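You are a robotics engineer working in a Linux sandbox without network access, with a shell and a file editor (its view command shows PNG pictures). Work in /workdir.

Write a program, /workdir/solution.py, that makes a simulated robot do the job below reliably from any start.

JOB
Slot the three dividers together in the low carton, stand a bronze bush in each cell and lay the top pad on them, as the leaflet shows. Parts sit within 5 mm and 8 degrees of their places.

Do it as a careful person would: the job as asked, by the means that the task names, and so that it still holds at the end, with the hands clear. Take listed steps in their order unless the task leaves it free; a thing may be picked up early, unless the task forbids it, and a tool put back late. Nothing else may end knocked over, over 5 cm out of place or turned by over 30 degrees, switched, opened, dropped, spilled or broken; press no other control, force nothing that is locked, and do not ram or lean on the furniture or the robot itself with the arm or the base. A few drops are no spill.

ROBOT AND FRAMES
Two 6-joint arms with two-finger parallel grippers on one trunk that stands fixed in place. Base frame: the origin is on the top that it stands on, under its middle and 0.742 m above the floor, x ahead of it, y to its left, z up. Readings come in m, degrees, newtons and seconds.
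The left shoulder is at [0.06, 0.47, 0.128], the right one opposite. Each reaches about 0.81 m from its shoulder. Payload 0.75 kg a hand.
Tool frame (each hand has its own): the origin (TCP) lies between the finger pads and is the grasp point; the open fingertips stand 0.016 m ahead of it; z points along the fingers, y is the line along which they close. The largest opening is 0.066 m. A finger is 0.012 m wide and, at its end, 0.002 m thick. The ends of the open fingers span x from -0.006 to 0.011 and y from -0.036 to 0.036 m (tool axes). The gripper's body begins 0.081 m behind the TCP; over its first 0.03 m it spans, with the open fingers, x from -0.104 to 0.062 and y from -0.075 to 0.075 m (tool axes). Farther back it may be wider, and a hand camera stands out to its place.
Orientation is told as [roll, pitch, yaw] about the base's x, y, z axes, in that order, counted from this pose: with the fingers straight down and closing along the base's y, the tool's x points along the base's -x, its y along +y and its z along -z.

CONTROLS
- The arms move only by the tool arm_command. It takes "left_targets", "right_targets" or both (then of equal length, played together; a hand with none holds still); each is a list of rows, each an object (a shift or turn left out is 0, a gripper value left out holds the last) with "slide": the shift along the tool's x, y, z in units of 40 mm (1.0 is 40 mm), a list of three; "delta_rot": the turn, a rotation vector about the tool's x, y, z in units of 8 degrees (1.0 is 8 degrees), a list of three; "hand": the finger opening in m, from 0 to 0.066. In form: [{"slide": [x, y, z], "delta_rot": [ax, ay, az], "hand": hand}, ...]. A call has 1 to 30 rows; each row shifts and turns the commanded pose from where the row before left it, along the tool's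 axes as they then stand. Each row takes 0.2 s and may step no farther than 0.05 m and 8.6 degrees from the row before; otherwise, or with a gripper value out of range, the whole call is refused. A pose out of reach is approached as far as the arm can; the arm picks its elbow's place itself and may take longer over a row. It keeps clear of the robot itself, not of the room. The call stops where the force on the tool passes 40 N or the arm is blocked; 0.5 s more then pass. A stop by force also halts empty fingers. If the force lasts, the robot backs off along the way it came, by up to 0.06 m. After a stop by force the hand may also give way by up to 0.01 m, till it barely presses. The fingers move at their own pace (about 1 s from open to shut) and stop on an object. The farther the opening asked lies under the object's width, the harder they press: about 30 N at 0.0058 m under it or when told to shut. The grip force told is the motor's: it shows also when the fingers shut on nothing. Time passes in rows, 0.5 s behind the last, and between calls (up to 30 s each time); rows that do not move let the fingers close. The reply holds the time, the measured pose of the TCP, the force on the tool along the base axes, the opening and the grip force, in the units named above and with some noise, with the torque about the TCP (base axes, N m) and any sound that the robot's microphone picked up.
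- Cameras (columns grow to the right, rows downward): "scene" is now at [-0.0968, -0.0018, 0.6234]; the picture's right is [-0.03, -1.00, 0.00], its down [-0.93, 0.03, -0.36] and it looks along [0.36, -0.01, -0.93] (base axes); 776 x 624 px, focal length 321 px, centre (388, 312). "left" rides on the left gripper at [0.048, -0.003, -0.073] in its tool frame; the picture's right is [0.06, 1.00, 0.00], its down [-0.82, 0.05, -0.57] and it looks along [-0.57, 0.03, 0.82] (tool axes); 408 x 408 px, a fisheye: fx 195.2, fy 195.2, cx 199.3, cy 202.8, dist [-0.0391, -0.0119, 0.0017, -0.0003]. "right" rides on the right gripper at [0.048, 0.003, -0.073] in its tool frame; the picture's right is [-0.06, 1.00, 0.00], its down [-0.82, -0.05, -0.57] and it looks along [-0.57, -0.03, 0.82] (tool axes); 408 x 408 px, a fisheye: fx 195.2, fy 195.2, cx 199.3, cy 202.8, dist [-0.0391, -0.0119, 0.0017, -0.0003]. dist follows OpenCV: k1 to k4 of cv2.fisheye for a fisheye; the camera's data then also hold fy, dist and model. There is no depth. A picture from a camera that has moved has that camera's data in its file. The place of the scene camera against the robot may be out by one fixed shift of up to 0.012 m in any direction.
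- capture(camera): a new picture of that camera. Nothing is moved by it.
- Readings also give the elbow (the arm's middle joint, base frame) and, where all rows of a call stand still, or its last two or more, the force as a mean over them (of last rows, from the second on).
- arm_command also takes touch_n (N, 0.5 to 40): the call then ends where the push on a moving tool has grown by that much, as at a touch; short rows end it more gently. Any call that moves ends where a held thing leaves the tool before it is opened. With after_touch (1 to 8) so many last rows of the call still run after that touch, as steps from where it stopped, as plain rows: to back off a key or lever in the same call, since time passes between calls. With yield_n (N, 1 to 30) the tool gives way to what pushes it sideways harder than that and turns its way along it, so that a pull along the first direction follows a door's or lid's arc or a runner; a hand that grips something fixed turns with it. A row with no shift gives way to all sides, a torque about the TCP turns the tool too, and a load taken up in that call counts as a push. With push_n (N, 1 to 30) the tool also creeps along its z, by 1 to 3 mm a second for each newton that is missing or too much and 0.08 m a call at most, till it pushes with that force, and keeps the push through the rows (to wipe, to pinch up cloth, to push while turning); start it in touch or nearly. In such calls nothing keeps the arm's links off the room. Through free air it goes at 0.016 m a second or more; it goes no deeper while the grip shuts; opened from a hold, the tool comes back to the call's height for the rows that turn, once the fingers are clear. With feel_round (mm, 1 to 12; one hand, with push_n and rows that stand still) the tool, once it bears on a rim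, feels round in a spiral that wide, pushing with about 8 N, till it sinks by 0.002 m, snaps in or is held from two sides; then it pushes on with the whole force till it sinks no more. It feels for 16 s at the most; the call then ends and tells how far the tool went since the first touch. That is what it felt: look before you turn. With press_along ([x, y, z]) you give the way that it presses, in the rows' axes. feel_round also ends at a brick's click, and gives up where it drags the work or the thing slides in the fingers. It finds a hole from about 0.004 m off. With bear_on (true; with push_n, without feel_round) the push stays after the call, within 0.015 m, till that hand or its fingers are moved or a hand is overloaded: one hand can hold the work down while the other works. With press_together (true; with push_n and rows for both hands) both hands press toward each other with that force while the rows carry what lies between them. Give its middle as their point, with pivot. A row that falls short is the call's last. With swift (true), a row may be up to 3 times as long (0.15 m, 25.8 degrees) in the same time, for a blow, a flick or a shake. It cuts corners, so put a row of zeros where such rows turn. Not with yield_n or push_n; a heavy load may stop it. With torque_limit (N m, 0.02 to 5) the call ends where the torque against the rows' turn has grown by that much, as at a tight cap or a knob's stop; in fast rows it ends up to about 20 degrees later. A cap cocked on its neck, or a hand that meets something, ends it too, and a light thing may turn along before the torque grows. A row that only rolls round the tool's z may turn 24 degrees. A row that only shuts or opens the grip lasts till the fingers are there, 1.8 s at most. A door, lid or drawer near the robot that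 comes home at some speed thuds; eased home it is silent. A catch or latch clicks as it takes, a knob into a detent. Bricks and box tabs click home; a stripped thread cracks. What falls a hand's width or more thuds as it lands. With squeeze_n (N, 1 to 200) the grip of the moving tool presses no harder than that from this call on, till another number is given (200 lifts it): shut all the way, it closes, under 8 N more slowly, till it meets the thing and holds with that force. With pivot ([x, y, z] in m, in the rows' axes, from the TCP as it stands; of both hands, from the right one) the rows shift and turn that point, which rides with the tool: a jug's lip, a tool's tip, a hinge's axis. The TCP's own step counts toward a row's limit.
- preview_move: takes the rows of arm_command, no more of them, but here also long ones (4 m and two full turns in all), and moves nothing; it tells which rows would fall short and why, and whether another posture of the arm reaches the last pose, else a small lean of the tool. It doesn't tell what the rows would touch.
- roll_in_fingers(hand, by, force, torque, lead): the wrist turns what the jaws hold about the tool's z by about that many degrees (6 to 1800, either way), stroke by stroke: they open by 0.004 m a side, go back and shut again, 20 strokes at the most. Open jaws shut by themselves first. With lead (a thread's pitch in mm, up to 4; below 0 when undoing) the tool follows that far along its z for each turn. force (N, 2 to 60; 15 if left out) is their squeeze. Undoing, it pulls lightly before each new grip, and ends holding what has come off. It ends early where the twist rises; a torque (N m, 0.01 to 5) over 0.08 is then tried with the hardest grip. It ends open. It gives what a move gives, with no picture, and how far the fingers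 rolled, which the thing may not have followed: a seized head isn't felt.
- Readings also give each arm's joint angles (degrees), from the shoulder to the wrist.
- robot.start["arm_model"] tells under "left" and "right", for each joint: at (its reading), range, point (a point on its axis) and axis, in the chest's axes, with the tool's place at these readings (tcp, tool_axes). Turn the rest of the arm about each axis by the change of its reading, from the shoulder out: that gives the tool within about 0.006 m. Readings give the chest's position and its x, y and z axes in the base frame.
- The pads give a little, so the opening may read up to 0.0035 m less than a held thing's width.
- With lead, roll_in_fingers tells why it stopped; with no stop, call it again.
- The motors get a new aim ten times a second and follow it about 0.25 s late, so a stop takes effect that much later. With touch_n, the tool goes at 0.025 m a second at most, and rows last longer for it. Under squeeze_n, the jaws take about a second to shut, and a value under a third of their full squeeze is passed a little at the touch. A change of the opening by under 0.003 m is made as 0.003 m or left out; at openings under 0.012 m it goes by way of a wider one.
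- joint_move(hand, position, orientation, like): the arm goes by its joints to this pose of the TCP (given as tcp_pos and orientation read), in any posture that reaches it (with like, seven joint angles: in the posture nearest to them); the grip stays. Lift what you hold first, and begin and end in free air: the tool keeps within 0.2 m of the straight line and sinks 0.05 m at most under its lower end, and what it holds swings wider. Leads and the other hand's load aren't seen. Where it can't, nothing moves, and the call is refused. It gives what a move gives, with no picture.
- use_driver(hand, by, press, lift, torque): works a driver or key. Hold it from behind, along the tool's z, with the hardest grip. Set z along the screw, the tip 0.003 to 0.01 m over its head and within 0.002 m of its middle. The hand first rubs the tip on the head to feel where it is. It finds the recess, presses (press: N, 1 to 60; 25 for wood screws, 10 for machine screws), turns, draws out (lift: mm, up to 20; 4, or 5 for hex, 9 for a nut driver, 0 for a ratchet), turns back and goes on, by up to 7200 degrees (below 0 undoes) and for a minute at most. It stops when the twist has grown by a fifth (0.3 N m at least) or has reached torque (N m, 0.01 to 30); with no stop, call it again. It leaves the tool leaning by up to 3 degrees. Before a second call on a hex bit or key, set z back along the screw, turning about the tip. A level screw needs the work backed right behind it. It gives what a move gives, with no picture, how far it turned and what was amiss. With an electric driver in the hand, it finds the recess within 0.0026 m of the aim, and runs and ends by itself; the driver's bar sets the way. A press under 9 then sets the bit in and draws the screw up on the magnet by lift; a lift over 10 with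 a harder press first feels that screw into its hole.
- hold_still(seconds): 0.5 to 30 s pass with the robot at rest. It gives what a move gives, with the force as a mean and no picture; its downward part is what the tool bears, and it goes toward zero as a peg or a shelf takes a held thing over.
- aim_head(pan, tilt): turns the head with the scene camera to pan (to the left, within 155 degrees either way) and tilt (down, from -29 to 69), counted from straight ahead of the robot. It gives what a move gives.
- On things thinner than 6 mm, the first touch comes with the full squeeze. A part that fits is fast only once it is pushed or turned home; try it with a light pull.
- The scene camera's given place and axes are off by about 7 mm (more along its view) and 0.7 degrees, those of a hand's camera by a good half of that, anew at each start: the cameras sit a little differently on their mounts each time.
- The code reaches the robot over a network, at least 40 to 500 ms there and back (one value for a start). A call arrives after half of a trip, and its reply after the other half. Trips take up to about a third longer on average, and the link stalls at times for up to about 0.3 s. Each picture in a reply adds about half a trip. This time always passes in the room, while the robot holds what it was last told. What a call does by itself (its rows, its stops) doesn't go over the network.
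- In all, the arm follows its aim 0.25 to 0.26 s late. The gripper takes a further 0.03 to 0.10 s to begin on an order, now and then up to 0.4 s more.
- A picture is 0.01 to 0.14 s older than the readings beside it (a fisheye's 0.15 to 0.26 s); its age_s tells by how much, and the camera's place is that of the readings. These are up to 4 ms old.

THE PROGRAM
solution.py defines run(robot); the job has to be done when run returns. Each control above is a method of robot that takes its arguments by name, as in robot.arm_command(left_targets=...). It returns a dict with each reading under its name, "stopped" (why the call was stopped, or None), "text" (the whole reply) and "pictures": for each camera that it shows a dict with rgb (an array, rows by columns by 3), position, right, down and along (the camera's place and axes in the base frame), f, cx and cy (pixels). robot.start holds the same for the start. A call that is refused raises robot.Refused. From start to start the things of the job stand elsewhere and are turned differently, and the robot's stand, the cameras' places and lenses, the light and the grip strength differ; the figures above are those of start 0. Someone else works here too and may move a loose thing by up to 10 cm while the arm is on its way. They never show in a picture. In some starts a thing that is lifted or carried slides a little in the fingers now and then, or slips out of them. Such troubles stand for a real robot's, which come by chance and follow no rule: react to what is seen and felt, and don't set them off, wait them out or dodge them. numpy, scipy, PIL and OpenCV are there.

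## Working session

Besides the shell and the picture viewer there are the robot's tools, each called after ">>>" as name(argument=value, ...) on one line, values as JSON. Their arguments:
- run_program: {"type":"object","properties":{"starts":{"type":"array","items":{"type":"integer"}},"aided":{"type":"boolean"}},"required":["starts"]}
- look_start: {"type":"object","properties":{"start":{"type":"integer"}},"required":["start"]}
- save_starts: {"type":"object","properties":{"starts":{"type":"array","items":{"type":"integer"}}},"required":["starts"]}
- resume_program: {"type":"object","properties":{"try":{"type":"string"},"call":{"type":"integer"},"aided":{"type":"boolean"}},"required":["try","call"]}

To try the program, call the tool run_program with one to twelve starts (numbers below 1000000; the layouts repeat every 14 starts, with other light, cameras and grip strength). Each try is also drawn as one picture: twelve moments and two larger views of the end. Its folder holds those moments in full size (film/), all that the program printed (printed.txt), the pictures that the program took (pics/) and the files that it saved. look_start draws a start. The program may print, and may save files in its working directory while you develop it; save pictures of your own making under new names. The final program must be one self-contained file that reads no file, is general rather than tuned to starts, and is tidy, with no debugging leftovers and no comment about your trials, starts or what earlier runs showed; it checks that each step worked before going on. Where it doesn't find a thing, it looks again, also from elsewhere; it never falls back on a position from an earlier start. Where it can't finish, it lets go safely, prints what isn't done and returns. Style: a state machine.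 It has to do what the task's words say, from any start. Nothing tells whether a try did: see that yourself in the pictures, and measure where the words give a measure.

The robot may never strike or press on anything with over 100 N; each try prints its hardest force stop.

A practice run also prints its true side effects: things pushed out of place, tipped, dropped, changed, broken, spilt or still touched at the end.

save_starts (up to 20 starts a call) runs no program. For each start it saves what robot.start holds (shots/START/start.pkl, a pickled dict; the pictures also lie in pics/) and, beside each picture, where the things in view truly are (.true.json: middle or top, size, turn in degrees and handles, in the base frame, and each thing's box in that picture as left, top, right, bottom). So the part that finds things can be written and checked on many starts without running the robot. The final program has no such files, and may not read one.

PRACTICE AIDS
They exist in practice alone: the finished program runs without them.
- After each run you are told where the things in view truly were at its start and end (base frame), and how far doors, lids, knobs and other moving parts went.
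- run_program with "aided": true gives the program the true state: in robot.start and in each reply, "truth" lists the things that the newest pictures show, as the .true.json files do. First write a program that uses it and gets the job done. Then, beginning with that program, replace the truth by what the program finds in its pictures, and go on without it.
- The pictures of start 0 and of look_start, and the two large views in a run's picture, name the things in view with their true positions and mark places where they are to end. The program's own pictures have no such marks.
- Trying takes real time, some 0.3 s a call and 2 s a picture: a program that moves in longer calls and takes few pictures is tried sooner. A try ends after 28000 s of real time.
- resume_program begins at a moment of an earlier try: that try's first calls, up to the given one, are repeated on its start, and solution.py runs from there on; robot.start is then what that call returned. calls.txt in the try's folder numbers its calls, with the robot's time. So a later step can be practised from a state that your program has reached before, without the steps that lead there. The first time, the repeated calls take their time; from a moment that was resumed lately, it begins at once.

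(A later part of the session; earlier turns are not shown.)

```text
   NOTE 288 preview_move right hand would fall short: row 18, 19, 20, 21, 22, 23, 24 (row 18: joint 6 at its end (1 is at the shoulder); short by 0.008 m and 4.0 degrees; another posture of the arm reaches the last pose)
Setback: the right arm has no free way.
[346s c288] recover
   NOTE 289 preview_move right hand would fall short: row 14, 15, 16, 17, 18, 19, 20 (row 14: joint 6 at its end (1 is at the shoulder); short by 0.015 m and 7.0 degrees; another posture of the arm reaches the last pose)
   NOTE 290 preview_move right hand would fall short: row 14, 15, 16, 17, 18, 19, 20 (row 14: joint 6 at its end (1 is at the shoulder); short by 0.012 m and 6.0 degrees; another posture of the arm reaches the last pose)
   NOTE 291 preview_move right hand would fall short: row 18, 19, 20, 21, 22, 23, 24 (row 18: joint 6 at its end (1 is at the shoulder); short by 0.008 m and 4.0 degrees; another posture of the arm reaches the last pose)
Setback: the right arm has no free way.
cpu 31.959088154

start 103: the program ran to its end; ended at 984 s after 770 calls; force stops 0; side effects: cell cross is still touched; picture: runs/011_start103/film.png
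truly, at the start (base frame, m): long divider middle [0.097, -0.238, 0.026], turned 117.0 degrees; short divider middle [0.061, -0.256, 0.026], turned 117.0 degrees; short divider middle [0.025, -0.274, 0.026], turned 117.0 degrees; bronze bush middle [0.253, 0.135, 0.005], turned -84.0 degrees; bronze bush middle [0.203, 0.339, 0.005], turned 62.0 degrees; bronze bush middle [-0.019, 0.298, 0.005], turned 159.0 degrees; bronze bush middle [0.13, 0.259, 0.005], turned -61.0 degrees; bronze bush middle [0.257, -0.072, 0.005], turned -91.0 degrees; bronze bush middle [0.216, 0.05, 0.005], turned 41.0 degrees; top pad middle [0.103, 0.13, 0.003], turned -160.0 degrees; low carton middle [0.124, -0.011, 0.022], turned 86.0 degrees; divider holder middle [0.061, -0.256, 0.002], turned 117.0 degrees
truly, at the end (base frame, m): long divider middle [0.125, -0.008, -0.002], turned 85.0 degrees; short divider middle [0.124, -0.028, 0.024], turned -5.0 degrees; short divider middle [0.025, -0.274, 0.026], turned 116.0 degrees; bronze bush middle [0.253, 0.135, 0.005], turned -84.0 degrees; bronze bush middle [0.203, 0.339, 0.005], turned 62.0 degrees; bronze bush middle [-0.019, 0.298, 0.005], turned 159.0 degrees; bronze bush middle [0.13, 0.259, 0.005], turned -61.0 degrees; bronze bush middle [0.257, -0.072, 0.005], turned -91.0 degrees; bronze bush middle [0.216, 0.05, 0.005], turned 41.0 degrees; top pad middle [0.103, 0.13, 0.003], turned -160.0 degrees; low carton middle [0.126, -0.009, 0.022], turned 86.0 degrees; divider holder middle [0.061, -0.256, 0.002], turned 116.0 degrees; leaflet middle [-0.162, -0.012, 0.123], turned 85.0 degrees
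 [0.8 0.3 0.2] 0.2
   lower 51..-1 0.7 0.4 2.4 | 0.7 0.4 1.0 | 0.4 -0.3 0.2 | 1.1 0.1 0.3 | -0.9 -0.1 1.2 | 0.7 -0.1 -0.1 | 0.8 0.4 0.5 | 0.6 -0.1 0.2 | -1.2 -0.1 0.0 | 0.1 -0.1 -0.5 | 0.5 0.5 1.4 | 0.7 1.7 5.4
   f304 left carton@table ok s0.73 n96 chi0 0.0 -0.1 -0.1 0.0 -0.0 -0.0
   f305 left short divider@right ok s0.68 n25 chi0 0.6 -0.0 0.1 -0.0 -0.4 -0.0
   f306 right carton@table ok s0.70 n146 chi6 -0.0 0.5 0.2 0.0 0.2 -0.2
   f307 right short divider@right ok s0.92 n19 chi1 -0.2 0.1 -0.1 -0.0 0.2 0.1
Setback: the short divider did not go home.
[931s c726] recover
[941s c730] carry right short divider [125. -31.  80.] [ 78.  19.  82.   3.  80. -98.] 0.0028
   f308 right short divider@right ok s0.66 n31 chi1 -0.3 0.1 1.3 -0.0 -0.4 -0.0
[956s c738] enter right short divider [129. -32.  73.] [83. 17. 87.  0. 77. 62.] 0.0028
   f309 left carton@table ok s0.75 n113 chi0 0.0 0.3 0.0 0.0 0.0 -0.1
   f310 left short divider@right ok s0.62 n49 chi1 -0.1 -0.2 -0.8 -0.1 1.4 0.0
   f311 right carton@table ok s0.88 n113 chi2 0.8 -0.4 -0.2 -0.1 -0.1 -0.0
   f312 right short divider@right ok s0.95 n34 chi1 -0.1 -0.0 -0.2 0.0 -0.2 -0.2
   lower 76..65 1.5 -0.9 0.2 | 0.7 0.9 1.4 | 0.4 -1.9 -1.1
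   f313 left carton@table ok s0.73 n109 chi1 0.3 0.1 -0.1 0.0 0.0 -0.0
   f314 left short divider@right ok s0.80 n48 chi0 0.4 -0.0 0.1 0.0 -0.2 0.0
   f315 right carton@table ok s0.89 n112 chi1 0.3 0.2 -0.0 0.0 -0.0 -0.0
   f316 right short divider@right ok s0.96 n34 chi0 -0.0 -0.0 -0.1 0.0 -0.1 -0.1
   settle 1 True [0.9 0.  1.6] 0.2
   lower 62..53 0.7 -0.1 0.8 | 1.0 -0.1 0.3
[964s c748] insert
   f317 left carton@table ok s0.66 n101 chi5 -0.0 -0.5 -0.0 0.1 0.0 -0.0
   f318 left short divider@right ok s0.77 n51 chi1 0.8 0.1 -0.5 -0.0 0.1 -0.0
   f319 right carton@table ok s0.87 n131 chi4 -0.5 -0.5 -0.1 -0.0 0.1 0.2
   f320 right short divider@right ok s0.90 n34 chi0 -0.2 -0.0 -0.1 0.1 0.0 -0.1
   settle 5 True [ 0.5 -0.7  0.8] 0.2
   lower 51..-1 0.6 -0.1 1.4 | 0.6 0.7 1.4 | 0.4 0.9 1.0 | 0.4 0.7 -0.6 | 0.2 -1.3 -2.3 | 1.6 1.0 2.1 | -0.7 -0.3 -0.1 | 0.8 -0.4 0.3 | 0.5 -0.3 0.5 | 0.5 -1.1 0.3 | 0.5 -0.4 1.4 | 0.8 1.8 5.2
   f321 left carton@table ok s0.72 n108 chi1 0.2 0.0 -0.1 0.0 0.0 0.1
   f322 left short divider@right ok s0.89 n32 chi0 0.5 -0.1 0.3 -0.0 -0.5 -0.0
   f323 right carton@table ok s0.74 n148 chi3 0.6 -0.1 -0.2 0.0 0.0 0.1
   f324 right short divider@right ok s0.95 n19 chi0 0.0 -0.1 0.0 0.0 -0.0 -0.1
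Setback: the short divider did not go home.
cpu 55.139557181

start 104: the program ran to its end; ended at 277 s after 209 calls; force stops 0; side effects: none; picture: runs/011_start104/film.png
truly, at the start (base frame, m): long divider middle [0.212, -0.182, 0.032], turned 104.0 degrees; short divider middle [0.173, -0.192, 0.032], turned 104.0 degrees; short divider middle [0.135, -0.201, 0.032], turned 104.0 degrees; bronze bush middle [0.279, 0.078, 0.011], turned 23.0 degrees; bronze bush middle [0.191, 0.279, 0.011], turned -178.0 degrees; bronze bush middle [0.205, 0.386, 0.011], turned -43.0 degrees; bronze bush middle [0.235, 0.19, 0.011], turned 146.0 degrees; bronze bush middle [0.071, 0.086, 0.011], turned 170.0 degrees; bronze bush middle [0.261, -0.008, 0.011], turned 101.0 degrees; top pad middle [0.004, 0.14, 0.009], turned 106.0 degrees; divider holder middle [0.173, -0.192, 0.008], turned 104.0 degrees; low carton middle [0.128, -0.017, 0.028], turned 91.0 degrees
truly, at the end (base frame, m): long divider middle [0.127, -0.018, 0.026], turned 111.0 degrees; short divider middle [0.172, -0.168, 0.044], turned 93.0 degrees; short divider middle [0.135, -0.201, 0.032], turned 104.0 degrees; bronze bush middle [0.279, 0.078, 0.011], turned 23.0 degrees; bronze bush middle [0.191, 0.279, 0.011], turned -178.0 degrees; bronze bush middle [0.205, 0.386, 0.011], turned -43.0 degrees; bronze bush middle [0.235, 0.19, 0.011], turned 146.0 degrees; bronze bush middle [0.071, 0.086, 0.011], turned 170.0 degrees; bronze bush middle [0.261, -0.008, 0.011], turned 101.0 degrees; top pad middle [0.004, 0.14, 0.009], turned 106.0 degrees; divider holder middle [0.174, -0.192, 0.008], turned 104.0 degrees; low carton middle [0.128, -0.017, 0.028],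 turned 91.0 degrees; leaflet middle [-0.182, -0.07, 0.128], turned 86.0 degrees
ould fall short: row 14, 15, 16, 17, 18, 19, 20, 21, 22, 23 (row 14: the arm is stretched; short by 0.011 m and 2.0 degrees; no clear posture reaches the last pose from here)
   NOTE 200 preview_move right hand would fall short: row 19, 20, 21, 22, 23, 24, 25, 26 (row 19: the arm is stretched; short by 0.011 m and 3.0 degrees; no clear posture reaches the last pose from here)
Setback: the right arm has no free way.
[256s c200] recover
   NOTE 201 preview_move right hand would fall short: row 14, 15, 16, 17, 18, 19, 20, 21, 22, 23 (row 14: the arm is stretched; short by 0.012 m and 2.0 degrees; no clear posture reaches the last pose from here)
   NOTE 202 preview_move right hand would fall short: row 14, 15, 16, 17, 18, 19, 20, 21, 22, 23 (row 14: the arm is stretched; short by 0.011 m and 2.0 degrees; no clear posture reaches the last pose from here)
   NOTE 203 preview_move right hand would fall short: row 19, 20, 21, 22, 23, 24, 25, 26 (row 19: the arm is stretched; short by 0.011 m and 3.0 degrees; no clear posture reaches the last pose from here)
Setback: the right arm has no free way.
[256s c203] recover
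   NOTE 204 preview_move right hand would fall short: row 14, 15, 16, 17, 18, 19, 20, 21, 22, 23 (row 14: the arm is stretched; short by 0.012 m and 2.0 degrees; no clear posture reaches the last pose from here)
   NOTE 205 preview_move right hand would fall short: row 14, 15, 16, 17, 18, 19, 20, 21, 22, 23 (row 14: the arm is stretched; short by 0.011 m and 2.0 degrees; no clear posture reaches the last pose from here)
   NOTE 206 preview_move right hand would fall short: row 19, 20, 21, 22, 23, 24, 25, 26 (row 19: the arm is stretched; short by 0.011 m and 3.0 degrees; no clear posture reaches the last pose from here)
Setback: the right arm has no free way.
[256s c206] recover
   NOTE 207 preview_move right hand would fall short: row 14, 15, 16, 17, 18, 19, 20, 21, 22, 23 (row 14: the arm is stretched; short by 0.012 m and 2.0 degrees; no clear posture reaches the last pose from here)
   NOTE 208 preview_move right hand would fall short: row 14, 15, 16, 17, 18, 19, 20, 21, 22, 23 (row 14: the arm is stretched; short by 0.011 m and 2.0 degrees; no clear posture reaches the last pose from here)
   NOTE 209 preview_move right hand would fall short: row 19, 20, 21, 22, 23, 24, 25, 26 (row 19: the arm is stretched; short by 0.011 m and 3.0 degrees; no clear posture reaches the last pose from here)
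Setback: the right arm has no free way.
cpu 25.938075049

start 105: the program ran to its end; ended at 531 s after 272 calls; force stops 0; side effects: none; picture: runs/011_start105/film.png
truly, at the start (base frame, m): long divider middle [0.15, -0.305, 0.03], turned 78.0 degrees; short divider middle [0.111, -0.297, 0.03], turned 78.0 degrees; short divider middle [0.072, -0.289, 0.03], turned 78.0 degrees; bronze bush middle [0.207, 0.279, 0.009], turned -19.0 degrees; bronze bush middle [0.069, 0.177, 0.009], turned -52.0 degrees; bronze bush middle [0.186, 0.148, 0.009], turned -36.0 degrees; bronze bush middle [0.104, 0.096, 0.009], turned -46.0 degrees; bronze bush middle [0.161, -0.136, 0.009], turned 170.0 degrees; bronze bush middle [0.199, 0.376, 0.009], turned -124.0 degrees; top pad middle [0.05, 0.273, 0.007], turned -21.0 degrees; low carton middle [0.105, -0.032, 0.026], turned 95.0 degrees; divider holder middle [0.111, -0.297, 0.006], turned 78.0 degrees
truly, at the end (base frame, m): long divider middle [0.137, -0.041, 0.051], turned 130.0 degrees; short divider middle [0.088, -0.299, 0.02], turned 77.0 degrees; short divider middle [0.058, -0.183, -0.004], turned 60.0 degrees; bronze bush middle [0.207, 0.279, 0.009], turned -19.0 degrees; bronze bush middle [0.069, 0.177, 0.009], turned -52.0 degrees; bronze bush middle [0.186, 0.148, 0.009], turned -36.0 degrees; bronze bush middle [0.104, 0.096, 0.009], turned -46.0 degrees; bronze bush middle [0.161, -0.136, 0.009], turned 170.0 degrees; bronze bush middle [0.199, 0.376, 0.009], turned -124.0 degrees; top pad middle [0.05, 0.273, 0.007], turned -21.0 degrees; divider holder middle [0.111, -0.298, 0.006], turned 77.0 degrees
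view_move right hand would fall short: row 1 (row 1: joint 5 at its end (1 is at the shoulder); short by 0.004 m and 1.0 degrees; another posture of the arm reaches the last pose)
   NOTE 237 preview_move right hand would fall short: row 1 (row 1: joint 5 at its end (1 is at the shoulder); short by 0.007 m and 1.0 degrees; another posture of the arm reaches the last pose)
   NOTE 238 preview_move right hand would fall short: row 1 (row 1: joint 5 at its end (1 is at the shoulder); short by 0.005 m and 1.0 degrees; another posture of the arm reaches the last pose)
   NOTE 239 preview_move right hand would fall short: row 1 (row 1: joint 5 at its end (1 is at the shoulder); short by 0.005 m and 1.0 degrees; another posture of the arm reaches the last pose)
   NOTE 240 preview_move right hand would fall short: row 1 (row 1: joint 5 at its end (1 is at the shoulder); short by 0.004 m and 1.0 degrees; another posture of the arm reaches the last pose)
   NOTE 241 preview_move right hand would fall short: row 1 (row 1: joint 5 at its end (1 is at the shoulder); short by 0.006 m and 1.0 degrees; another posture of the arm reaches the last pose)
   NOTE 242 preview_move right hand would fall short: row 1 (row 1: joint 5 at its end (1 is at the shoulder); short by 0.005 m and 1.0 degrees; another posture of the arm reaches the last pose)
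   NOTE 243 preview_move right hand would fall short: row 1 (row 1: joint 5 at its end (1 is at the shoulder); short by 0.004 m and 1.0 degrees; another posture of the arm reaches the last pose)
   NOTE 244 preview_move right hand would fall short: row 1 (row 1: joint 5 at its end (1 is at the shoulder); short by 0.005 m and 1.0 degrees; another posture of the arm reaches the last pose)
   NOTE 245 preview_move right hand would fall short: row 1 (row 1: joint 5 at its end (1 is at the shoulder); short by 0.004 m and 1.0 degrees; another posture of the arm reaches the last pose)
   NOTE 246 preview_move right hand would fall short: row 1 (row 1: joint 5 at its end (1 is at the shoulder); short by 0.004 m and 1.0 degrees; another posture of the arm reaches the last pose)
   NOTE 248 arm_command right hand out of reach, approached as far as the arm can: row 3 (row 3: joint 5 at its end (1 is at the shoulder); short by 0.003 m and 0.0 degrees)
Setback: the right arm did not get there: out of reach.
[473s c248] recover
   DROPPED short divider [-15.  -0.  50.] [([0.088, -0.299, 0.02], 90), ([0.058, -0.183, -0.004], 90)]
cpu 29.810014694

start 106: the program ran to its end; ended at 243 s after 224 calls; force stops 0; side effects: none; picture: runs/011_start106/film.png
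truly, at the start (base frame, m): long divider middle [0.211, -0.321, 0.035], turned 55.0 degrees; short divider middle [0.178, -0.298, 0.035], turned 55.0 degrees; short divider middle [0.146, -0.275, 0.035], turned 55.0 degrees; bronze bush middle [-0.094, 0.332, 0.014], turned -131.0 degrees; bronze bush middle [0.229, 0.368, 0.014], turned 167.0 degrees; bronze bush middle [0.124, 0.303, 0.014], turned -103.0 degrees; bronze bush middle [0.187, 0.186, 0.014], turned 164.0 degrees; bronze bush middle [0.105, 0.198, 0.014], turned -144.0 degrees; bronze bush middle [0.161, 0.101, 0.014], turned 176.0 degrees; top pad middle [-0.1, 0.243, 0.012], turned -8.0 degrees; low carton middle [0.126, -0.016, 0.031], turned 91.0 degrees; divider holder middle [0.178, -0.298, 0.011], turned 55.0 degrees
truly, at the end (base frame, m): long divider middle [0.127, -0.015, 0.029], turned 91.0 degrees; short divider middle [0.18, -0.299, 0.035], turned 55.0 degrees; short divider middle [0.12, -0.242, 0.007], turned 55.0 degrees; bronze bush middle [-0.094, 0.332, 0.014], turned -131.0 degrees; bronze bush middle [0.229, 0.368, 0.014], turned 167.0 degrees; bronze bush middle [0.124, 0.303, 0.014], turned -103.0 degrees; bronze bush middle [0.187, 0.186, 0.014], turned 164.0 degrees; bronze bush middle [0.105, 0.198, 0.014], turned -144.0 degrees; bronze bush middle [0.161, 0.101, 0.014], turned 176.0 degrees; top pad middle [-0.1, 0.243, 0.012], turned -8.0 degrees; divider holder middle [0.18, -0.299, 0.011], turned 55.0 degrees
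6 (row 1: joint 5 at its end (1 is at the shoulder); short by 0.082 m and 10.0 degrees; another posture of the arm reaches the last pose)
   NOTE 215 preview_move right hand would fall short: row 1, 2, 3, 4, 5, 6, 7, 8 (row 1: joint 5 at its end (1 is at the shoulder); short by 0.082 m and 10.0 degrees; another posture of the arm reaches the last pose)
Setback: the right arm has no free way.
[234s c215] recover
   NOTE 216 preview_move right hand would fall short: row 1, 2, 3, 4, 5 (row 1: joint 5 at its end (1 is at the shoulder); short by 0.082 m and 10.0 degrees; another posture of the arm reaches the last pose)
   NOTE 217 preview_move right hand would fall short: row 1, 2, 3, 4, 5, 6 (row 1: joint 5 at its end (1 is at the shoulder); short by 0.082 m and 10.0 degrees; another posture of the arm reaches the last pose)
   NOTE 218 preview_move right hand would fall short: row 1, 2, 3, 4, 5, 6, 7, 8 (row 1: joint 5 at its end (1 is at the shoulder); short by 0.082 m and 10.0 degrees; another posture of the arm reaches the last pose)
Setback: the right arm has no free way.
[234s c218] recover
   NOTE 219 preview_move right hand would fall short: row 1, 2, 3, 4, 5 (row 1: joint 5 at its end (1 is at the shoulder); short by 0.082 m and 10.0 degrees; another posture of the arm reaches the last pose)
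   NOTE 220 preview_move right hand would fall short: row 1, 2, 3, 4, 5, 6 (row 1: joint 5 at its end (1 is at the shoulder); short by 0.082 m and 10.0 degrees; another posture of the arm reaches the last pose)
   NOTE 221 preview_move right hand would fall short: row 1, 2, 3, 4, 5, 6, 7, 8 (row 1: joint 5 at its end (1 is at the shoulder); short by 0.082 m and 10.0 degrees; another posture of the arm reaches the last pose)
Setback: the right arm has no free way.
[234s c221] recover
   NOTE 222 preview_move right hand would fall short: row 1, 2, 3, 4, 5 (row 1: joint 5 at its end (1 is at the shoulder); short by 0.082 m and 10.0 degrees; another posture of the arm reaches the last pose)
   NOTE 223 preview_move right hand would fall short: row 1, 2, 3, 4, 5, 6 (row 1: joint 5 at its end (1 is at the shoulder); short by 0.082 m and 10.0 degrees; another posture of the arm reaches the last pose)
   NOTE 224 preview_move right hand would fall short: row 1, 2, 3, 4, 5, 6, 7, 8 (row 1: joint 5 at its end (1 is at the shoulder); short by 0.082 m and 10.0 degrees; another posture of the arm reaches the last pose)
Setback: the right arm has no free way.
cpu 28.172532612

start 107: the program ran to its end; ended at 413 s after 222 calls; force stops 0; side effects: none; picture: runs/011_start107/film.png
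truly, at the start (base frame, m): long divider middle [0.103, -0.276, 0.031], turned 93.0 degrees; short divider middle [0.063, -0.278, 0.031], turned 93.0 degrees; short divider middle [0.024, -0.28, 0.031], turned 93.0 degrees; bronze bush middle [0.066, -0.123, 0.01], turned 143.0 degrees; bronze bush middle [0.148, -0.165, 0.01], turned -16.0 degrees; bronze bush middle [0.15, 0.351, 0.01], turned -168.0 degrees; bronze bush middle [0.231, 0.248, 0.01], turned 101.0 degrees; bronze bush middle [-0.099, 0.164, 0.01], turned -65.0 degrees; bronze bush middle [0.139, 0.242, 0.01], turned -160.0 degrees; top pad middle [0.085, 0.15, 0.008], turned -3.0 degrees; low carton middle [0.126, 0.009, 0.027], turned 90.0 degrees; divider holder middle [0.063, -0.278, 0.007], turned 93.0 degrees
truly, at the end (base frame, m): long divider middle [0.137, 0.01, 0.003], turned 90.0 degrees; short divider middle [0.127, -0.03, 0.025], turned -180.0 degrees; short divider middle [0.022, -0.285, 0.031], turned 93.0 degrees; bronze bush middle [0.066, -0.123, 0.01], turned 143.0 degrees; bronze bush middle [0.148, -0.165, 0.01], turned -16.0 degrees; bronze bush middle [0.15, 0.351, 0.01], turned -168.0 degrees; bronze bush middle [0.231, 0.248, 0.01], turned 101.0 degrees; bronze bush middle [-0.099, 0.164, 0.01], turned -65.0 degrees; bronze bush middle [0.139, 0.242, 0.01], turned -160.0 degrees; top pad middle [0.085, 0.15, 0.008], turned -3.0 degrees; divider holder middle [0.062, -0.278, 0.007], turned 92.0 degrees
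ight long divider@right ok s0.81 n68 chi1 -0.1 0.0 -0.0 -0.0 -0.3 -0.1
[184s c110] release
[195s c115] check
   f44 left carton@table ok s0.75 n119 chi0 0.0 -0.0 -0.1 -0.0 0.0 0.1
   f45 left long divider@carton ok s0.79 n47 chi1 0.2 1.2 0.2 -0.1 -0.0 0.3
   f46 right carton@table ok s0.84 n214 chi1 0.3 0.1 -0.1 -0.0 0.0 0.0
   f47 right long divider@carton ok s0.87 n61 chi2 0.7 -0.8 0.5 0.2 -0.2 -0.4
   BELIEF long (0.8 0.5 6.6 y-0 t0)
   TRUE long (1 0 30 y0 t0)
[195s c117] survey
[209s c122] choose
[209s c123] pick right short divider [  35. -276.    7.] [ 12. -21. 107.   0.  94.  -0.] 0.066
   f48 right divider holder@table ok s0.79 n307 chi3 0.5 1.5 0.5 0.4 0.1 -0.4
   f49 right short divider@divider holder ok s0.81 n35 chi0 0.1 -0.0 0.0 0.1 0.0 -0.1
   f50 right divider holder@table ok s0.78 n349 chi1 -0.3 0.0 -0.2 0.1 0.2 0.0
   f51 right short divider@divider holder ok s0.86 n44 chi0 -0.0 -0.0 0.0 0.0 -0.0 -0.0
   settle 1 True [0.2 0.1 1.1] 0.4
   f52 right divider holder@table ok s0.78 n328 chi1 -0.3 0.3 -0.3 0.1 0.1 0.1
   f53 right short divider@divider holder ok s0.81 n53 chi0 -0.0 0.0 -0.0 0.0 -0.0 -0.1
   settle 1 True [-0.7  0.5 -0.3] 0.2
   grip 0.003 27.4
   INJECT drop of short divider
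   grip 0.0 21.4
Setback: injected slip.
[238s c138] recover
   DROPPED short divider [  33. -277.   78.] [([0.062, -0.278, 0.031], 0), ([0.022, -0.285, 0.031], 1)]
[308s c169] survey
[308s c170] choose
[308s c171] pick right short divider [  74. -273.    7.] [ 12. -21. 108.  -0.  93.  -0.] 0.0657
   f54 right divider holder@table ok s0.77 n343 chi2 0.1 0.4 -0.7 -0.2 -0.1 -0.2
   f55 right short divider@divider holder ok s0.83 n36 chi0 0.2 0.0 0.0 -0.2 0.0 0.0
   f56 right divider holder@table ok s0.80 n393 chi0 -0.1 0.2 -0.1 0.1 -0.1 0.0
   f57 right short divider@divider holder ok s0.89 n45 chi0 0.2 -0.1 0.0 0.0 0.0 -0.1
   settle 0 True [-1.2  0.8  2.9] 0.2
   f58 right divider holder@table ok s0.76 n349 chi1 -0.4 0.1 -0.3 0.1 -0.1 0.0
   f59 right short divider@divider holder ok s0.89 n56 chi0 0.1 0.0 0.0 0.0 -0.0 0.0
   settle 5 True [ 0.2 -0.2 -1. ] 0.2
   grip 0.003 26.4
[336s c187] carry right short divider [  74. -273.   79.] [ 89. -32. 139.  -0.  73.  -5.] 0.003
   f60 right short divider@right ok s0.75 n35 chi0 0.4 -0.0 0.1 -0.0 -0.5 -0.0
   INJECT drop of short divider
   grip 0.0 21.3
Setback: injected slip.
[345s c192] recover
   DROPPED short divider [133.  21.  81.] [([0.127, -0.03, 0.025], 38), ([0.022, -0.285, 0.031], 0)]
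cpu 25.22788391

start 108: the program ran to its end; ended at 1218 s after 537 calls; force stops 0; side effects: none; picture: runs/011_start108/film.png
truly, at the start (base frame, m): long divider middle [0.191, 0.283, 0.032], turned -109.0 degrees; short divider middle [0.228, 0.27, 0.032], turned -109.0 degrees; short divider middle [0.266, 0.258, 0.032], turned -109.0 degrees; bronze bush middle [0.122, -0.087, 0.011], turned 61.0 degrees; bronze bush middle [0.266, -0.002, 0.011], turned 3.0 degrees; bronze bush middle [-0.034, -0.108, 0.011], turned 82.0 degrees; bronze bush middle [0.011, -0.194, 0.011], turned -179.0 degrees; bronze bush middle [0.056, -0.328, 0.011], turned 101.0 degrees; bronze bush middle [0.204, -0.219, 0.011], turned 173.0 degrees; top pad middle [0.11, -0.23, 0.009], turned -80.0 degrees; leaflet middle [0.482, 0.145, 0.128], turned -86.0 degrees; divider holder middle [0.228, 0.27, 0.008], turned -109.0 degrees; low carton middle [0.142, 0.052, 0.028], turned -91.0 degrees
truly, at the end (base frame, m): long divider middle [0.143, 0.052, 0.026], turned -71.0 degrees; short divider middle [0.303, 0.22, 0.032], turned -112.0 degrees; short divider middle [0.339, 0.206, 0.032], turned -112.0 degrees; bronze bush middle [0.122, -0.087, 0.011], turned 61.0 degrees; bronze bush middle [0.266, -0.002, 0.011], turned 3.0 degrees; bronze bush middle [-0.034, -0.108, 0.011], turned 82.0 degrees; bronze bush middle [0.011, -0.194, 0.011], turned -179.0 degrees; bronze bush middle [0.056, -0.328, 0.011], turned 101.0 degrees; bronze bush middle [0.204, -0.219, 0.011], turned 173.0 degrees; top pad middle [0.11, -0.23, 0.009], turned -80.0 degrees; divider holder middle [0.302, 0.221, 0.008], turned -112.0 degrees; leaflet middle [0.484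, 0.145, 0.128], turned -86.0 degrees; low carton middle [0.142, 0.052, 0.028], turned -91.0 degrees
 0.0657
   f114 left divider holder@table ok s0.76 n307 chi0 -0.2 -0.1 0.3 0.1 -0.1 0.1
   f115 left short divider@divider holder NO s0.43 n44 chi0 -0.0 -0.0 -0.0 0.0 0.0 -0.0
Setback: the short divider is no longer where it was.
[1126s c491] recover
[1126s c491] survey
[1132s c494] choose
[1132s c495] pick left short divider [300. 218.   9.] [ -8. -34. 117.  -1.  98.  -6.] 0.0657
   f116 left divider holder@table ok s0.76 n308 chi0 0.4 0.1 0.0 0.1 -0.1 -0.1
   f117 left short divider@divider holder NO s0.41 n44 chi0 0.0 -0.1 -0.0 0.1 0.0 -0.0
Setback: the short divider is no longer where it was.
[1140s c498] recover
[1143s c499] survey
[1148s c502] choose
[1148s c503] pick left short divider [300. 218.   9.] [ -8. -34. 117.  -1.  97.  -6.] 0.0657
   f118 left divider holder@table ok s0.76 n310 chi0 -0.2 -0.3 -0.2 -0.1 -0.0 0.0
   f119 left short divider@divider holder NO s0.39 n44 chi0 0.0 -0.1 -0.0 0.0 0.0 -0.0
Setback: the short divider is no longer where it was.
[1156s c506] recover
[1159s c507] survey
[1164s c510] choose
[1164s c511] pick left short divider [300. 218.   9.] [ -8. -34. 117.  -1.  97.  -6.] 0.0657
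   f120 left divider holder@table ok s0.76 n311 chi0 0.1 -0.0 -0.0 -0.0 -0.0 0.2
   f121 left short divider@divider holder NO s0.44 n44 chi0 -0.0 -0.0 -0.0 0.1 0.0 -0.0
Setback: the short divider is no longer where it was.
[1172s c514] recover
[1172s c514] survey
[1178s c517] choose
[1178s c518] pick left short divider [300. 218.   9.] [ -8. -34. 117.  -1.  97.  -5.] 0.0657
   f122 left divider holder@table ok s0.76 n309 chi0 -0.1 -0.4 0.0 0.0 0.0 -0.1
   f123 left short divider@divider holder NO s0.40 n44 chi0 0.1 -0.1 0.0 0.1 0.0 -0.0
Setback: the short divider is no longer where it was.
[1186s c521] recover
[1189s c522] survey
[1194s c525] choose
[1194s c526] pick left short divider [299. 218.   9.] [ -8. -34. 117.  -1.  97.  -5.] 0.0657
   f124 left divider holder@table ok s0.76 n307 chi0 0.5 0.5 -0.1 0.0 -0.0 -0.1
   f125 left short divider@divider holder NO s0.41 n44 chi0 -0.0 -0.0 -0.0 0.0 0.0 -0.0
Setback: the short divider is no longer where it was.
[1202s c529] recover
[1205s c530] survey
[1210s c533] choose
[1210s c534] pick left short divider [300. 218.   9.] [ -8. -34. 117.  -1.  97.  -5.] 0.0657
   f126 left divider holder@table ok s0.76 n306 chi0 0.1 0.2 0.1 0.0 -0.1 -0.0
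   f127 left short divider@divider holder NO s0.41 n45 chi0 -0.0 -0.0 -0.0 0.0 0.0 -0.0
Setback: the short divider is no longer where it was.
cpu 95.721689505

start 109: the program ran to its end; ended at 422 s after 235 calls; force stops 0; side effects: none; picture: runs/011_start109/film.png
truly, at the start (base frame, m): long divider middle [0.158, -0.259, 0.035], turned 80.0 degrees; short divider middle [0.119, -0.251, 0.035], turned 80.0 degrees; short divider middle [0.08, -0.244, 0.035], turned 80.0 degrees; bronze bush middle [0.315, 0.215, 0.014], turned -115.0 degrees; bronze bush middle [0.127, 0.242, 0.014], turned 74.0 degrees; bronze bush middle [0.21, 0.342, 0.014], turned -57.0 degrees; bronze bush middle [0.243, -0.063, 0.014], turned 18.0 degrees; bronze bush middle [0.187, 0.038, 0.014], turned 159.0 degrees; bronze bush middle [0.25, 0.103, 0.014], turned -130.0 degrees; top pad middle [-0.017, 0.13, 0.012], turned 42.0 degrees; low carton middle [0.103, -0.091, 0.031], turned 83.0 degrees; divider holder middle [0.119, -0.251, 0.011], turned 80.0 degrees
truly, at the end (base frame, m): long divider middle [0.103, -0.091, 0.029], turned 83.0 degrees; short divider middle [0.122, -0.235, 0.035], turned 79.0 degrees; short divider middle [0.079, -0.245, 0.035], turned 79.0 degrees; bronze bush middle [0.315, 0.215, 0.014], turned -115.0 degrees; bronze bush middle [0.127, 0.242, 0.014], turned 74.0 degrees; bronze bush middle [0.21, 0.342, 0.014], turned -57.0 degrees; bronze bush middle [0.243, -0.063, 0.014], turned 18.0 degrees; bronze bush middle [0.187, 0.038, 0.014], turned 159.0 degrees; bronze bush middle [0.25, 0.103, 0.014], turned -130.0 degrees; top pad middle [-0.017, 0.13, 0.012], turned 42.0 degrees; divider holder middle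 [0.122, -0.234, 0.011], turned 79.0 degrees; low carton middle [0.103, -0.09, 0.031], turned 83.0 degrees
short divider@divider holder ok s0.82 n46 chi0 0.2 -0.1 0.1 0.0 0.0 -0.0
   settle 1 True [-0.3 -0.6  0.2] 0.2
   f51 right divider holder@table ok s0.75 n342 chi1 -0.2 0.1 -0.4 0.0 0.1 -0.0
   f52 right short divider@divider holder ok s0.71 n57 chi0 0.0 -0.1 0.1 -0.1 -0.0 0.1
   settle 1 True [-0.1 -0.9 -0.2] 0.3
   grip 0.0026 32.1
   INJECT drop of short divider
   grip 0.0 25.1
Setback: injected slip.
[226s c133] recover
   DROPPED short divider [ 130. -255.   60.] [([0.119, -0.251, 0.035], 1), ([0.08, -0.244, 0.035], 0)]
[287s c161] survey
[288s c164] choose
[288s c165] pick right short divider [  91. -249.   11.] [ 12. -21. 112.  -0.  89.   0.] 0.066
   f53 right divider holder@table ok s0.68 n351 chi5 0.2 0.1 0.8 0.4 0.0 0.1
   f54 right short divider@divider holder ok s0.80 n44 chi0 0.2 0.0 0.0 0.1 0.0 -0.1
   f55 right divider holder@table ok s0.71 n387 chi0 -0.3 0.2 -0.1 0.1 0.1 0.0
   f56 right short divider@divider holder ok s0.82 n54 chi0 -0.0 -0.0 0.0 -0.0 0.0 -0.1
   settle 9 False [  0.9   1.9 -21.6] 0.6
   f57 right divider holder@table ok s0.70 n361 chi0 -0.2 0.1 -0.1 0.0 0.1 0.1
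   f58 right short divider@divider holder ok s0.74 n63 chi1 -0.1 0.1 -0.1 0.2 -0.0 -0.1
   settle 9 False [  0.4   3.5 -21.1] 1.0
   grip 0.0026 32.7
[341s c194] carry right short divider [  91. -248.   64.] [ 83. -22. 139.   2.  64.   4.] 0.0026
   f59 right short divider@right ok s0.55 n41 chi2 -0.7 0.2 0.4 0.2 -0.0 -0.6
Setback: the short divider cannot be seated as it is held.
[341s c195] recover
[346s c197] carry right short divider [  91. -248.   82.] [ 82. -24. 137.   2.  67.   4.] 0.0026
   f60 right short divider@right ok s0.75 n41 chi0 -0.0 -0.0 0.1 -0.2 -0.3 -0.0
Setback: the short divider cannot be seated as it is held.
[346s c198] recover
[349s c200] carry right short divider [  91. -247.   83.] [ 82. -25. 137.   2.  67.   4.] 0.0026
   f61 right short divider@right ok s0.77 n43 chi0 0.1 -0.0 -0.2 -0.1 -1.0 -0.0
Setback: the short divider cannot be seated as it is held.
[349s c201] recover
[353s c203] carry right short divider [  91. -244.   84.] [ 83. -25. 137.   2.  66.   4.] 0.0026
   f62 right short divider@right ok s0.79 n43 chi0 0.0 -0.1 -0.0 -0.1 0.4 -0.0
Setback: the short divider cannot be seated as it is held.
[353s c204] recover
   INJECT drop of short divider
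   grip 0.0 25.0
Setback: injected slip.
[358s c206] recover
   DROPPED short divider [  92. -243.   84.] [([0.122, -0.235, 0.035], 0), ([0.079, -0.245, 0.035], 0)]
cpu 27.265801443

start 110: the program ran to its end; ended at 1267 s after 1258 calls; force stops 0; side effects: none; picture: runs/011_start110/film.png
truly, at the start (base frame, m): long divider middle [0.159, -0.26, 0.03], turned 111.0 degrees; short divider middle [0.122, -0.275, 0.03], turned 111.0 degrees; short divider middle [0.085, -0.289, 0.03], turned 111.0 degrees; bronze bush middle [0.209, -0.128, 0.009], turned 96.0 degrees; bronze bush middle [0.138, 0.363, 0.009], turned 153.0 degrees; bronze bush middle [0.186, 0.129, 0.009], turned -82.0 degrees; bronze bush middle [0.231, -0.059, 0.009], turned 28.0 degrees; bronze bush middle [0.24, 0.046, 0.009], turned 81.0 degrees; bronze bush middle [0.253, 0.126, 0.009], turned -4.0 degrees; top pad middle [0.018, 0.167, 0.007], turned -133.0 degrees; low carton middle [0.116, -0.047, 0.026], turned 92.0 degrees; divider holder middle [0.122, -0.275, 0.006], turned 111.0 degrees
truly, at the end (base frame, m): long divider middle [0.115, -0.047, 0.024], turned 91.0 degrees; short divider middle [0.115, -0.066, 0.024], turned 0.0 degrees; short divider middle [0.114, -0.028, 0.024], turned 0.0 degrees; bronze bush middle [0.092, -0.007, 0.025], turned 127.0 degrees; bronze bush middle [0.138, 0.363, 0.009], turned 153.0 degrees; bronze bush middle [0.16, 0.125, 0.009], turned -78.0 degrees; bronze bush middle [0.097, -0.087, 0.025], turned -43.0 degrees; bronze bush middle [0.098, -0.045, 0.025], turned 31.0 degrees; bronze bush middle [0.244, 0.092, 0.019], turned 67.0 degrees; top pad middle [0.018, 0.167, 0.007], turned -133.0 degrees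; divider holder middle [0.122, -0.275, 0.006], turned 111.0 degrees
OTE 1248 preview_move left hand would fall short: row 16, 17, 18 (row 16: the arm would meet the robot's body; short by 0.003 m and 1.0 degrees; no clear posture reaches the last pose from here; it does with the tool turned by [5.0, 13.0, 7.0] degrees about the base axes)
   NOTE 1249 preview_move left hand would fall short: row 16, 17, 18 (row 16: the arm would meet the robot's body; short by 0.004 m and 1.0 degrees; no clear posture reaches the last pose from here; it does with the tool turned by [5.0, 13.0, 7.0] degrees about the base axes)
   NOTE 1250 preview_move left hand would fall short: row 16, 17, 18, 19 (row 16: the arm would meet the robot's body; short by 0.004 m and 3.0 degrees; another posture of the arm reaches the last pose)
   NOTE 1251 preview_move left hand would fall short: row 17, 18, 19 (row 17: the arm would meet the robot's body; short by 0.006 m and 2.0 degrees; another posture of the arm reaches the last pose)
   NOTE 1252 preview_move left hand would fall short: row 17, 18, 19 (row 17: the arm would meet the robot's body; short by 0.007 m and 2.0 degrees; another posture of the arm reaches the last pose)
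   NOTE 1253 preview_move left hand would fall short: row 15, 16, 17 (row 15: the arm would meet the robot's body; short by 0.004 m and 2.0 degrees; another posture of the arm reaches the last pose)
   NOTE 1254 preview_move left hand would fall short: row 16, 17 (row 16: the arm would meet the robot's body; short by 0.024 m and 1.0 degrees; another posture of the arm reaches the last pose)
[1250s c1255] pick left bush [144. 364.  10.] [-12. -21. 107.   0.  94.   0.] 0.066
   NOTE 1256 preview_move left hand would fall short: row 15, 16 (row 15: the arm would meet the robot's body; short by 0.003 m and 1.0 degrees; no clear posture reaches the last pose from here; it does with the tool turned by [-14.0, 6.0, 2.0] degrees about the base axes)
   NOTE 1257 preview_move left hand would fall short: row 16 (row 16: the arm would meet the robot's body; short by 0.004 m and 1.0 degrees; no clear posture reaches the last pose from here; it does with the tool turned by [-14.0, 6.0, 2.0] degrees about the base axes)
   NOTE 1258 preview_move left hand would fall short: row 16 (row 16: the arm would meet the robot's body; short by 0.004 m and 1.0 degrees; no clear posture reaches the last pose from here; it does with the tool turned by [-14.0, 6.0, 2.0] degrees about the base axes)
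Setback: the left arm has no free way.
cpu 224.893017995

start 111: the program ran to its end; ended at 447 s after 251 calls; force stops 0; side effects: none; picture: runs/011_start111/film.png
truly, at the start (base frame, m): long divider middle [0.164, -0.182, 0.031], turned 113.0 degrees; short divider middle [0.127, -0.197, 0.031], turned 113.0 degrees; short divider middle [0.09, -0.213, 0.031], turned 113.0 degrees; bronze bush middle [0.134, 0.312, 0.01], turned -127.0 degrees; bronze bush middle [0.021, 0.301, 0.01], turned 158.0 degrees; bronze bush middle [0.226, 0.391, 0.01], turned 41.0 degrees; bronze bush middle [0.231, 0.101, 0.01], turned 12.0 degrees; bronze bush middle [0.254, 0.014, 0.01], turned 59.0 degrees; bronze bush middle [0.209, 0.29, 0.01], turned 50.0 degrees; top pad middle [0.058, 0.142, 0.008], turned 170.0 degrees; low carton middle [0.121, -0.028, 0.027], turned 84.0 degrees; divider holder middle [0.127, -0.197, 0.007], turned 113.0 degrees
truly, at the end (base frame, m): long divider middle [0.121, -0.028, 0.025], turned 84.0 degrees; short divider middle [0.119, -0.047, 0.025], turned 171.0 degrees; short divider middle [0.123, -0.009, 0.025], turned -15.0 degrees; bronze bush middle [0.134, 0.312, 0.01], turned -127.0 degrees; bronze bush middle [0.021, 0.301, 0.01], turned 158.0 degrees; bronze bush middle [0.226, 0.391, 0.01], turned 41.0 degrees; bronze bush middle [0.231, 0.101, 0.01], turned 12.0 degrees; bronze bush middle [0.254, 0.014, 0.01], turned 59.0 degrees; bronze bush middle [0.209, 0.29, 0.01], turned 50.0 degrees; top pad middle [0.058, 0.142, 0.008], turned 170.0 degrees; divider holder middle [0.128, -0.197, 0.007], turned 114.0 degrees
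.0 -0.4 0.1 -0.0 -0.0
   f53 right short divider@divider holder ok s0.72 n54 chi0 -0.1 -0.2 -0.0 -0.0 0.0 -0.1
   settle 1 True [0.  0.6 0.6] 0.2
   grip 0.0029 33.1
[240s c138] carry right short divider [ 135. -195.   84.] [ 76. -14. 124.  -1.  68. -36.] 0.0029
   f54 right short divider@right ok s0.84 n33 chi0 0.7 -0.2 -0.1 -0.0 -0.4 -0.2
[252s c145] enter right short divider [129. -45.  78.] [  81.   16.   88.   -2.   74. -119.] 0.0029
   f55 left carton@table ok s0.71 n110 chi0 -0.3 -0.3 0.3 0.0 -0.0 0.0
   f56 left short divider@right ok s0.69 n45 chi0 -0.0 0.1 -0.4 0.1 1.1 0.0
   f57 right carton@table ok s0.91 n145 chi0 0.2 0.4 0.2 0.1 -0.1 -0.0
   f58 right short divider@right ok s0.87 n34 chi1 -0.2 -0.0 0.1 -0.1 -0.6 -0.1
   lower 76..65 -0.5 -0.2 0.5 | -0.4 0.0 1.0 | -0.3 0.8 1.3
   f59 left carton@table ok s0.71 n106 chi0 0.0 -0.1 0.0 0.1 -0.0 -0.0
   f60 left short divider@right ok s0.72 n43 chi0 -0.5 0.1 0.1 0.0 0.4 0.0
   f61 right carton@table ok s0.89 n147 chi1 -0.0 0.2 -0.0 -0.0 -0.0 0.0
   f62 right short divider@right ok s0.84 n34 chi0 -0.0 0.0 0.1 -0.0 -0.1 -0.1
   settle 1 True [-0.1  0.4 -0. ] 0.2
   lower 62..53 -0.0 0.5 -0.2 | -0.3 0.0 0.3
[262s c155] insert
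   INJECT drop of short divider
   grip 0.0 25.7
Setback: injected slip.
[266s c157] recover
   DROPPED short divider [129. -43.  56.] [([0.119, -0.047, 0.025], 2), ([0.09, -0.213, 0.031], 0)]
[340s c191] survey
[341s c194] choose
[341s c195] pick right short divider [  98. -210.    9.] [ 13. -19. 106.   0.  94.  -1.] 0.0659
   f63 right divider holder@table ok s0.85 n309 chi0 0.7 -0.3 0.2 0.1 -0.2 0.1
   f64 right short divider@divider holder ok s0.85 n37 chi0 0.3 -0.0 -0.0 -0.0 0.0 -0.0
   f65 right divider holder@table ok s0.84 n358 chi0 -0.2 0.3 -0.1 0.1 -0.0 0.1
   f66 right short divider@divider holder ok s0.85 n44 chi0 0.3 0.0 0.0 0.1 0.0 -0.1
   settle 3 True [1.2 0.9 0.6] 1.1
   f67 right divider holder@table ok s0.80 n336 chi3 -0.2 0.2 -0.7 0.1 0.0 0.0
   f68 right short divider@divider holder ok s0.75 n52 chi1 0.1 -0.2 0.0 -0.3 0.0 0.1
   settle 7 True [1.7 0.3 0.1] 1.2
   grip 0.0029 33.4
[375s c216] carry right short divider [ 100. -210.   83.] [ 83. -18. 128.  -1.  69. -33.] 0.0029
   f69 right short divider@right ok s0.80 n34 chi2 -0.6 0.4 0.3 0.3 0.8 -0.2
   INJECT drop of short divider
   grip 0.0 25.9
Setback: injected slip.
[383s c221] recover
   DROPPED short divider [132.  -6.  79.] [([0.119, -0.047, 0.025], 1), ([0.123, -0.009, 0.025], 0)]
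cpu 28.541933989
```

```bash
cd /workdir && for s in 100 101 102 104 106; do echo "=== $s"; grep -n -E 'INJECT|DROPPED|Setback|NOTE [0-9]+ (arm|joint)|False' runs/011_start$s/printed.txt | cut -c1-250 | head -9; done
```

```text
=== 100
81:   INJECT drop of short divider
83:Setback: injected slip.
85:   DROPPED short divider [ 175. -184.   80.] [([0.169, -0.193, 0.027], 0), ([0.129, -0.186, 0.027], 0)]
113:   INJECT drop of short divider
115:Setback: injected slip.
120:Setback: the right arm has no free way.
125:Setback: the right arm has no free way.
130:Setback: the right arm has no free way.
135:Setback: the right arm has no free way.
=== 101
84:   INJECT drop of short divider
85:   NOTE 140 arm_command heard: thud
87:Setback: injected slip.
89:   DROPPED short divider [157.   8.  92.] [([0.213, -0.217, 0.034], 0), ([0.154, -0.057, 0.022], 0)]
97:   settle 9 False [ 59.8 -17.   13.7] 9.1
100:Setback: the short divider is no longer where it was.
109:   settle 9 False [ 60.1 -17.2  14.3] 9.5
112:Setback: the short divider is no longer where it was.
121:   settle 9 False [ 59.3 -16.4  14.4] 9.5
=== 102
102:   INJECT drop of short divider
105:Setback: injected slip.
107:   DROPPED short divider [175. -44.  40.] [([0.172, -0.047, 0.024], 0), ([0.207, -0.26, 0.03], 0)]
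122:   INJECT drop of short divider
124:Setback: injected slip.
129:Setback: the right arm has no free way.
134:Setback: the right arm has no free way.
139:Setback: the right arm has no free way.
144:Setback: the right arm has no free way.
=== 104
44:   INJECT drop of long divider
47:Setback: injected slip.
49:   DROPPED long divider [129. -16.  68.] [([0.127, -0.018, 0.026], 1)]
64:   INJECT drop of short divider
66:Setback: injected slip.
71:Setback: the right arm has no free way.
76:Setback: the right arm has no free way.
81:Setback: the right arm has no free way.
86:Setback: the right arm has no free way.
=== 106
85:   INJECT drop of short divider
87:Setback: injected slip.
92:Setback: the right arm has no free way.
97:Setback: the right arm has no free way.
102:Setback: the right arm has no free way.
107:Setback: the right arm has no free way.
112:Setback: the right arm has no free way.
117:Setback: the right arm has no free way.
122:Setback: the right arm has no free way.
```

```bash
cd /workdir && cat sf.py; grep -n -E 'INJECT|DROPPED|Setback|NOTE [0-9]+ (arm|joint)|False|LOST' runs/011_start108/printed.txt | cut -c1-200 | head -9;  sed -n 50,75p runs/011_start108/printed.txt | cut -c1-200; grep -n -E 'INJECT|DROPPED|Setback|NOTE [0-9]+ (arm|joint)|False|LOST' runs/011_start110/printed.txt | cut -c1-300 | head -40; python3 sf.py 011_start108 126 127
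```

```text
from dev import *
import sys
exec(src('abcdefg'))
a=sys.argv[1:]; full='full' in a; g='g' in a; ims=[]
for x in a:
    if '_' in x: R=Run(x,globals())
    elif x.isdigit(): ims.append(R.show(int(x),zoom=204 if full else None,guess=g))
    elif x[0]=='c': ims.append(draw(R.picture(int(x[1:])),[],1.17))
mont(ims,min(4,len(ims)) if len(ims) not in(5,6,9) else 3,'v/m.png')
52:   INJECT drop of long divider
54:Setback: injected slip.
56:   DROPPED long divider [138.  49.  55.] [([0.143, 0.052, 0.026], 0)]
64:   settle 9 False [-38.5  21.4   0.5] 10.1
66:Setback: the short divider is no longer where it was.
76:   settle 9 False [-38.6  15.8   0.7] 10.2
79:   settle 9 False [-38.6  15.5   0.4] 10.2
81:Setback: the fingers missed the short divider.
90:   settle 9 False [-37.3  23.4   0.2] 10.0
   lower 62..53 1.1 0.5 -0.2 | 1.1 0.3 0.6
[171s c92] insert
   INJECT drop of long divider
   grip 0.0 23.8
Setback: injected slip.
[174s c94] recover
   DROPPED long divider [138.  49.  55.] [([0.143, 0.052, 0.026], 0)]
[261s c132] survey
[263s c135] choose
[263s c136] pick left short divider [264. 255.   9.] [ -8. -34. 117.  -0.  97.  -6.] 0.066
   f36 left divider holder@table ok s0.78 n335 chi0 0.4 0.1 0.3 0.0 -0.1 -0.3
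   f37 left short divider@divider holder ok s0.77 n45 chi0 0.5 0.1 0.0 -0.2 0.0 -0.0
   f38 left divider holder@table ok s0.76 n383 chi1 -0.0 -0.3 -0.4 0.0 -0.1 0.0
   f39 left short divider@divider holder ok s0.77 n43 chi0 -0.0 0.0 -0.1 0.1 0.0 0.1
   settle 9 False [-38.5  21.4   0.5] 10.1
   f40 left divider holder@table NO s0.34 n334 chi35 2.2 1.7 -0.0 0.7 0.1 -1.5
Setback: the short divider is no longer where it was.
[307s c153] recover
[312s c155] survey
   f41 scene divider holder@table ok s0.79 n182 chi0 2.6 -0.8 0.9 0.2 0.0 2.9
[319s c159] choose
[319s c160] pick left short divider [237. 264.   9.] [ -8. -34. 117.  -1.  97.  -6.] 0.066
   f42 left divider holder@table ok s0.84 n311 chi1 2.7 0.2 -0.2 0.1 -0.0 -0.1
   f43 left short divider@divider holder ok s0.79 n45 chi0 0.3 -0.0 0.0 0.1 0.0 0.0
   f44 left divider holder@table ok s0.81 n347 chi0 -0.2 0.0 0.0 -0.0 0.0 0.1
   f45 left short divider@divider holder ok s0.81 n48 chi0 0.0 0.0 -0.0 -0.0 0.0 0.0
175:   INJECT drop of bush
177:Setback: injected slip.
179:   DROPPED bush [191. 132.  85.] [([0.209, -0.128, 0.009], 90), ([0.138, 0.363, 0.009], 90), ([0.16, 0.125, 0.009], 90), ([0.231, -0.059, 0.009], 90), ([0.24, 0.046, 0.009], 90), ([0.253, 0.126, 0.009], 90)]
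198:   INJECT drop of bush
201:Setback: injected slip.
203:   DROPPED bush [106. -47.  80.] [([0.209, -0.128, 0.009], 90), ([0.138, 0.363, 0.009], 90), ([0.16, 0.125, 0.009], 90), ([0.231, -0.059, 0.009], 90), ([0.098, -0.045, 0.025], 180), ([0.253, 0.126, 0.009], 90)]
215:   INJECT drop of bush
217:Setback: injected slip.
219:   NOTE 369 arm_command right hand out of reach, approached as far as the arm can: row 13 (row 13: joint 6 at its end (1 is at the shoulder); short by 0.004 m and 3.0 degrees)
220:Setback: the right arm did not get there: out of reach.
222:   DROPPED bush [-7.  0. 17.] [([0.209, -0.128, 0.009], 90), ([0.138, 0.363, 0.009], 90), ([0.16, 0.125, 0.009], 90), ([0.231, -0.059, 0.009], 90), ([0.098, -0.045, 0.025], 180), ([0.244, 0.092, 0.019], 0)]
246:   INJECT drop of bush
249:Setback: injected slip.
251:   DROPPED bush [105. -86.  65.] [([0.209, -0.128, 0.009], 90), ([0.138, 0.363, 0.009], 90), ([0.16, 0.125, 0.009], 90), ([0.098, -0.086, 0.025], 0), ([0.098, -0.045, 0.025], 180), ([0.244, 0.092, 0.019], 0)]
263:   INJECT drop of bush
265:Setback: injected slip.
267:   DROPPED bush [147. -20. 106.] [([0.092, -0.007, 0.025], 180), ([0.138, 0.363, 0.009], 90), ([0.16, 0.125, 0.009], 90), ([0.097, -0.087, 0.025], 0), ([0.098, -0.045, 0.025], 180), ([0.244, 0.092, 0.019], 0)]
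306:Setback: the left arm has no free way.
346:Setback: the left arm has no free way.
386:Setback: the left arm has no free way.
426:Setback: the left arm has no free way.
466:Setback: the left arm has no free way.
506:Setback: the left arm has no free way.
546:Setback: the left arm has no free way.
586:Setback: the left arm has no free way.
626:Setback: the left arm has no free way.
666:Setback: the left arm has no free way.
706:Setback: the left arm has no free way.
746:Setback: the left arm has no free way.
786:Setback: the left arm has no free way.
826:Setback: the left arm has no free way.
866:Setback: the left arm has no free way.
906:Setback: the left arm has no free way.
946:Setback: the left arm has no free way.
986:Setback: the left arm has no free way.
1026:Setback: the left arm has no free way.
```

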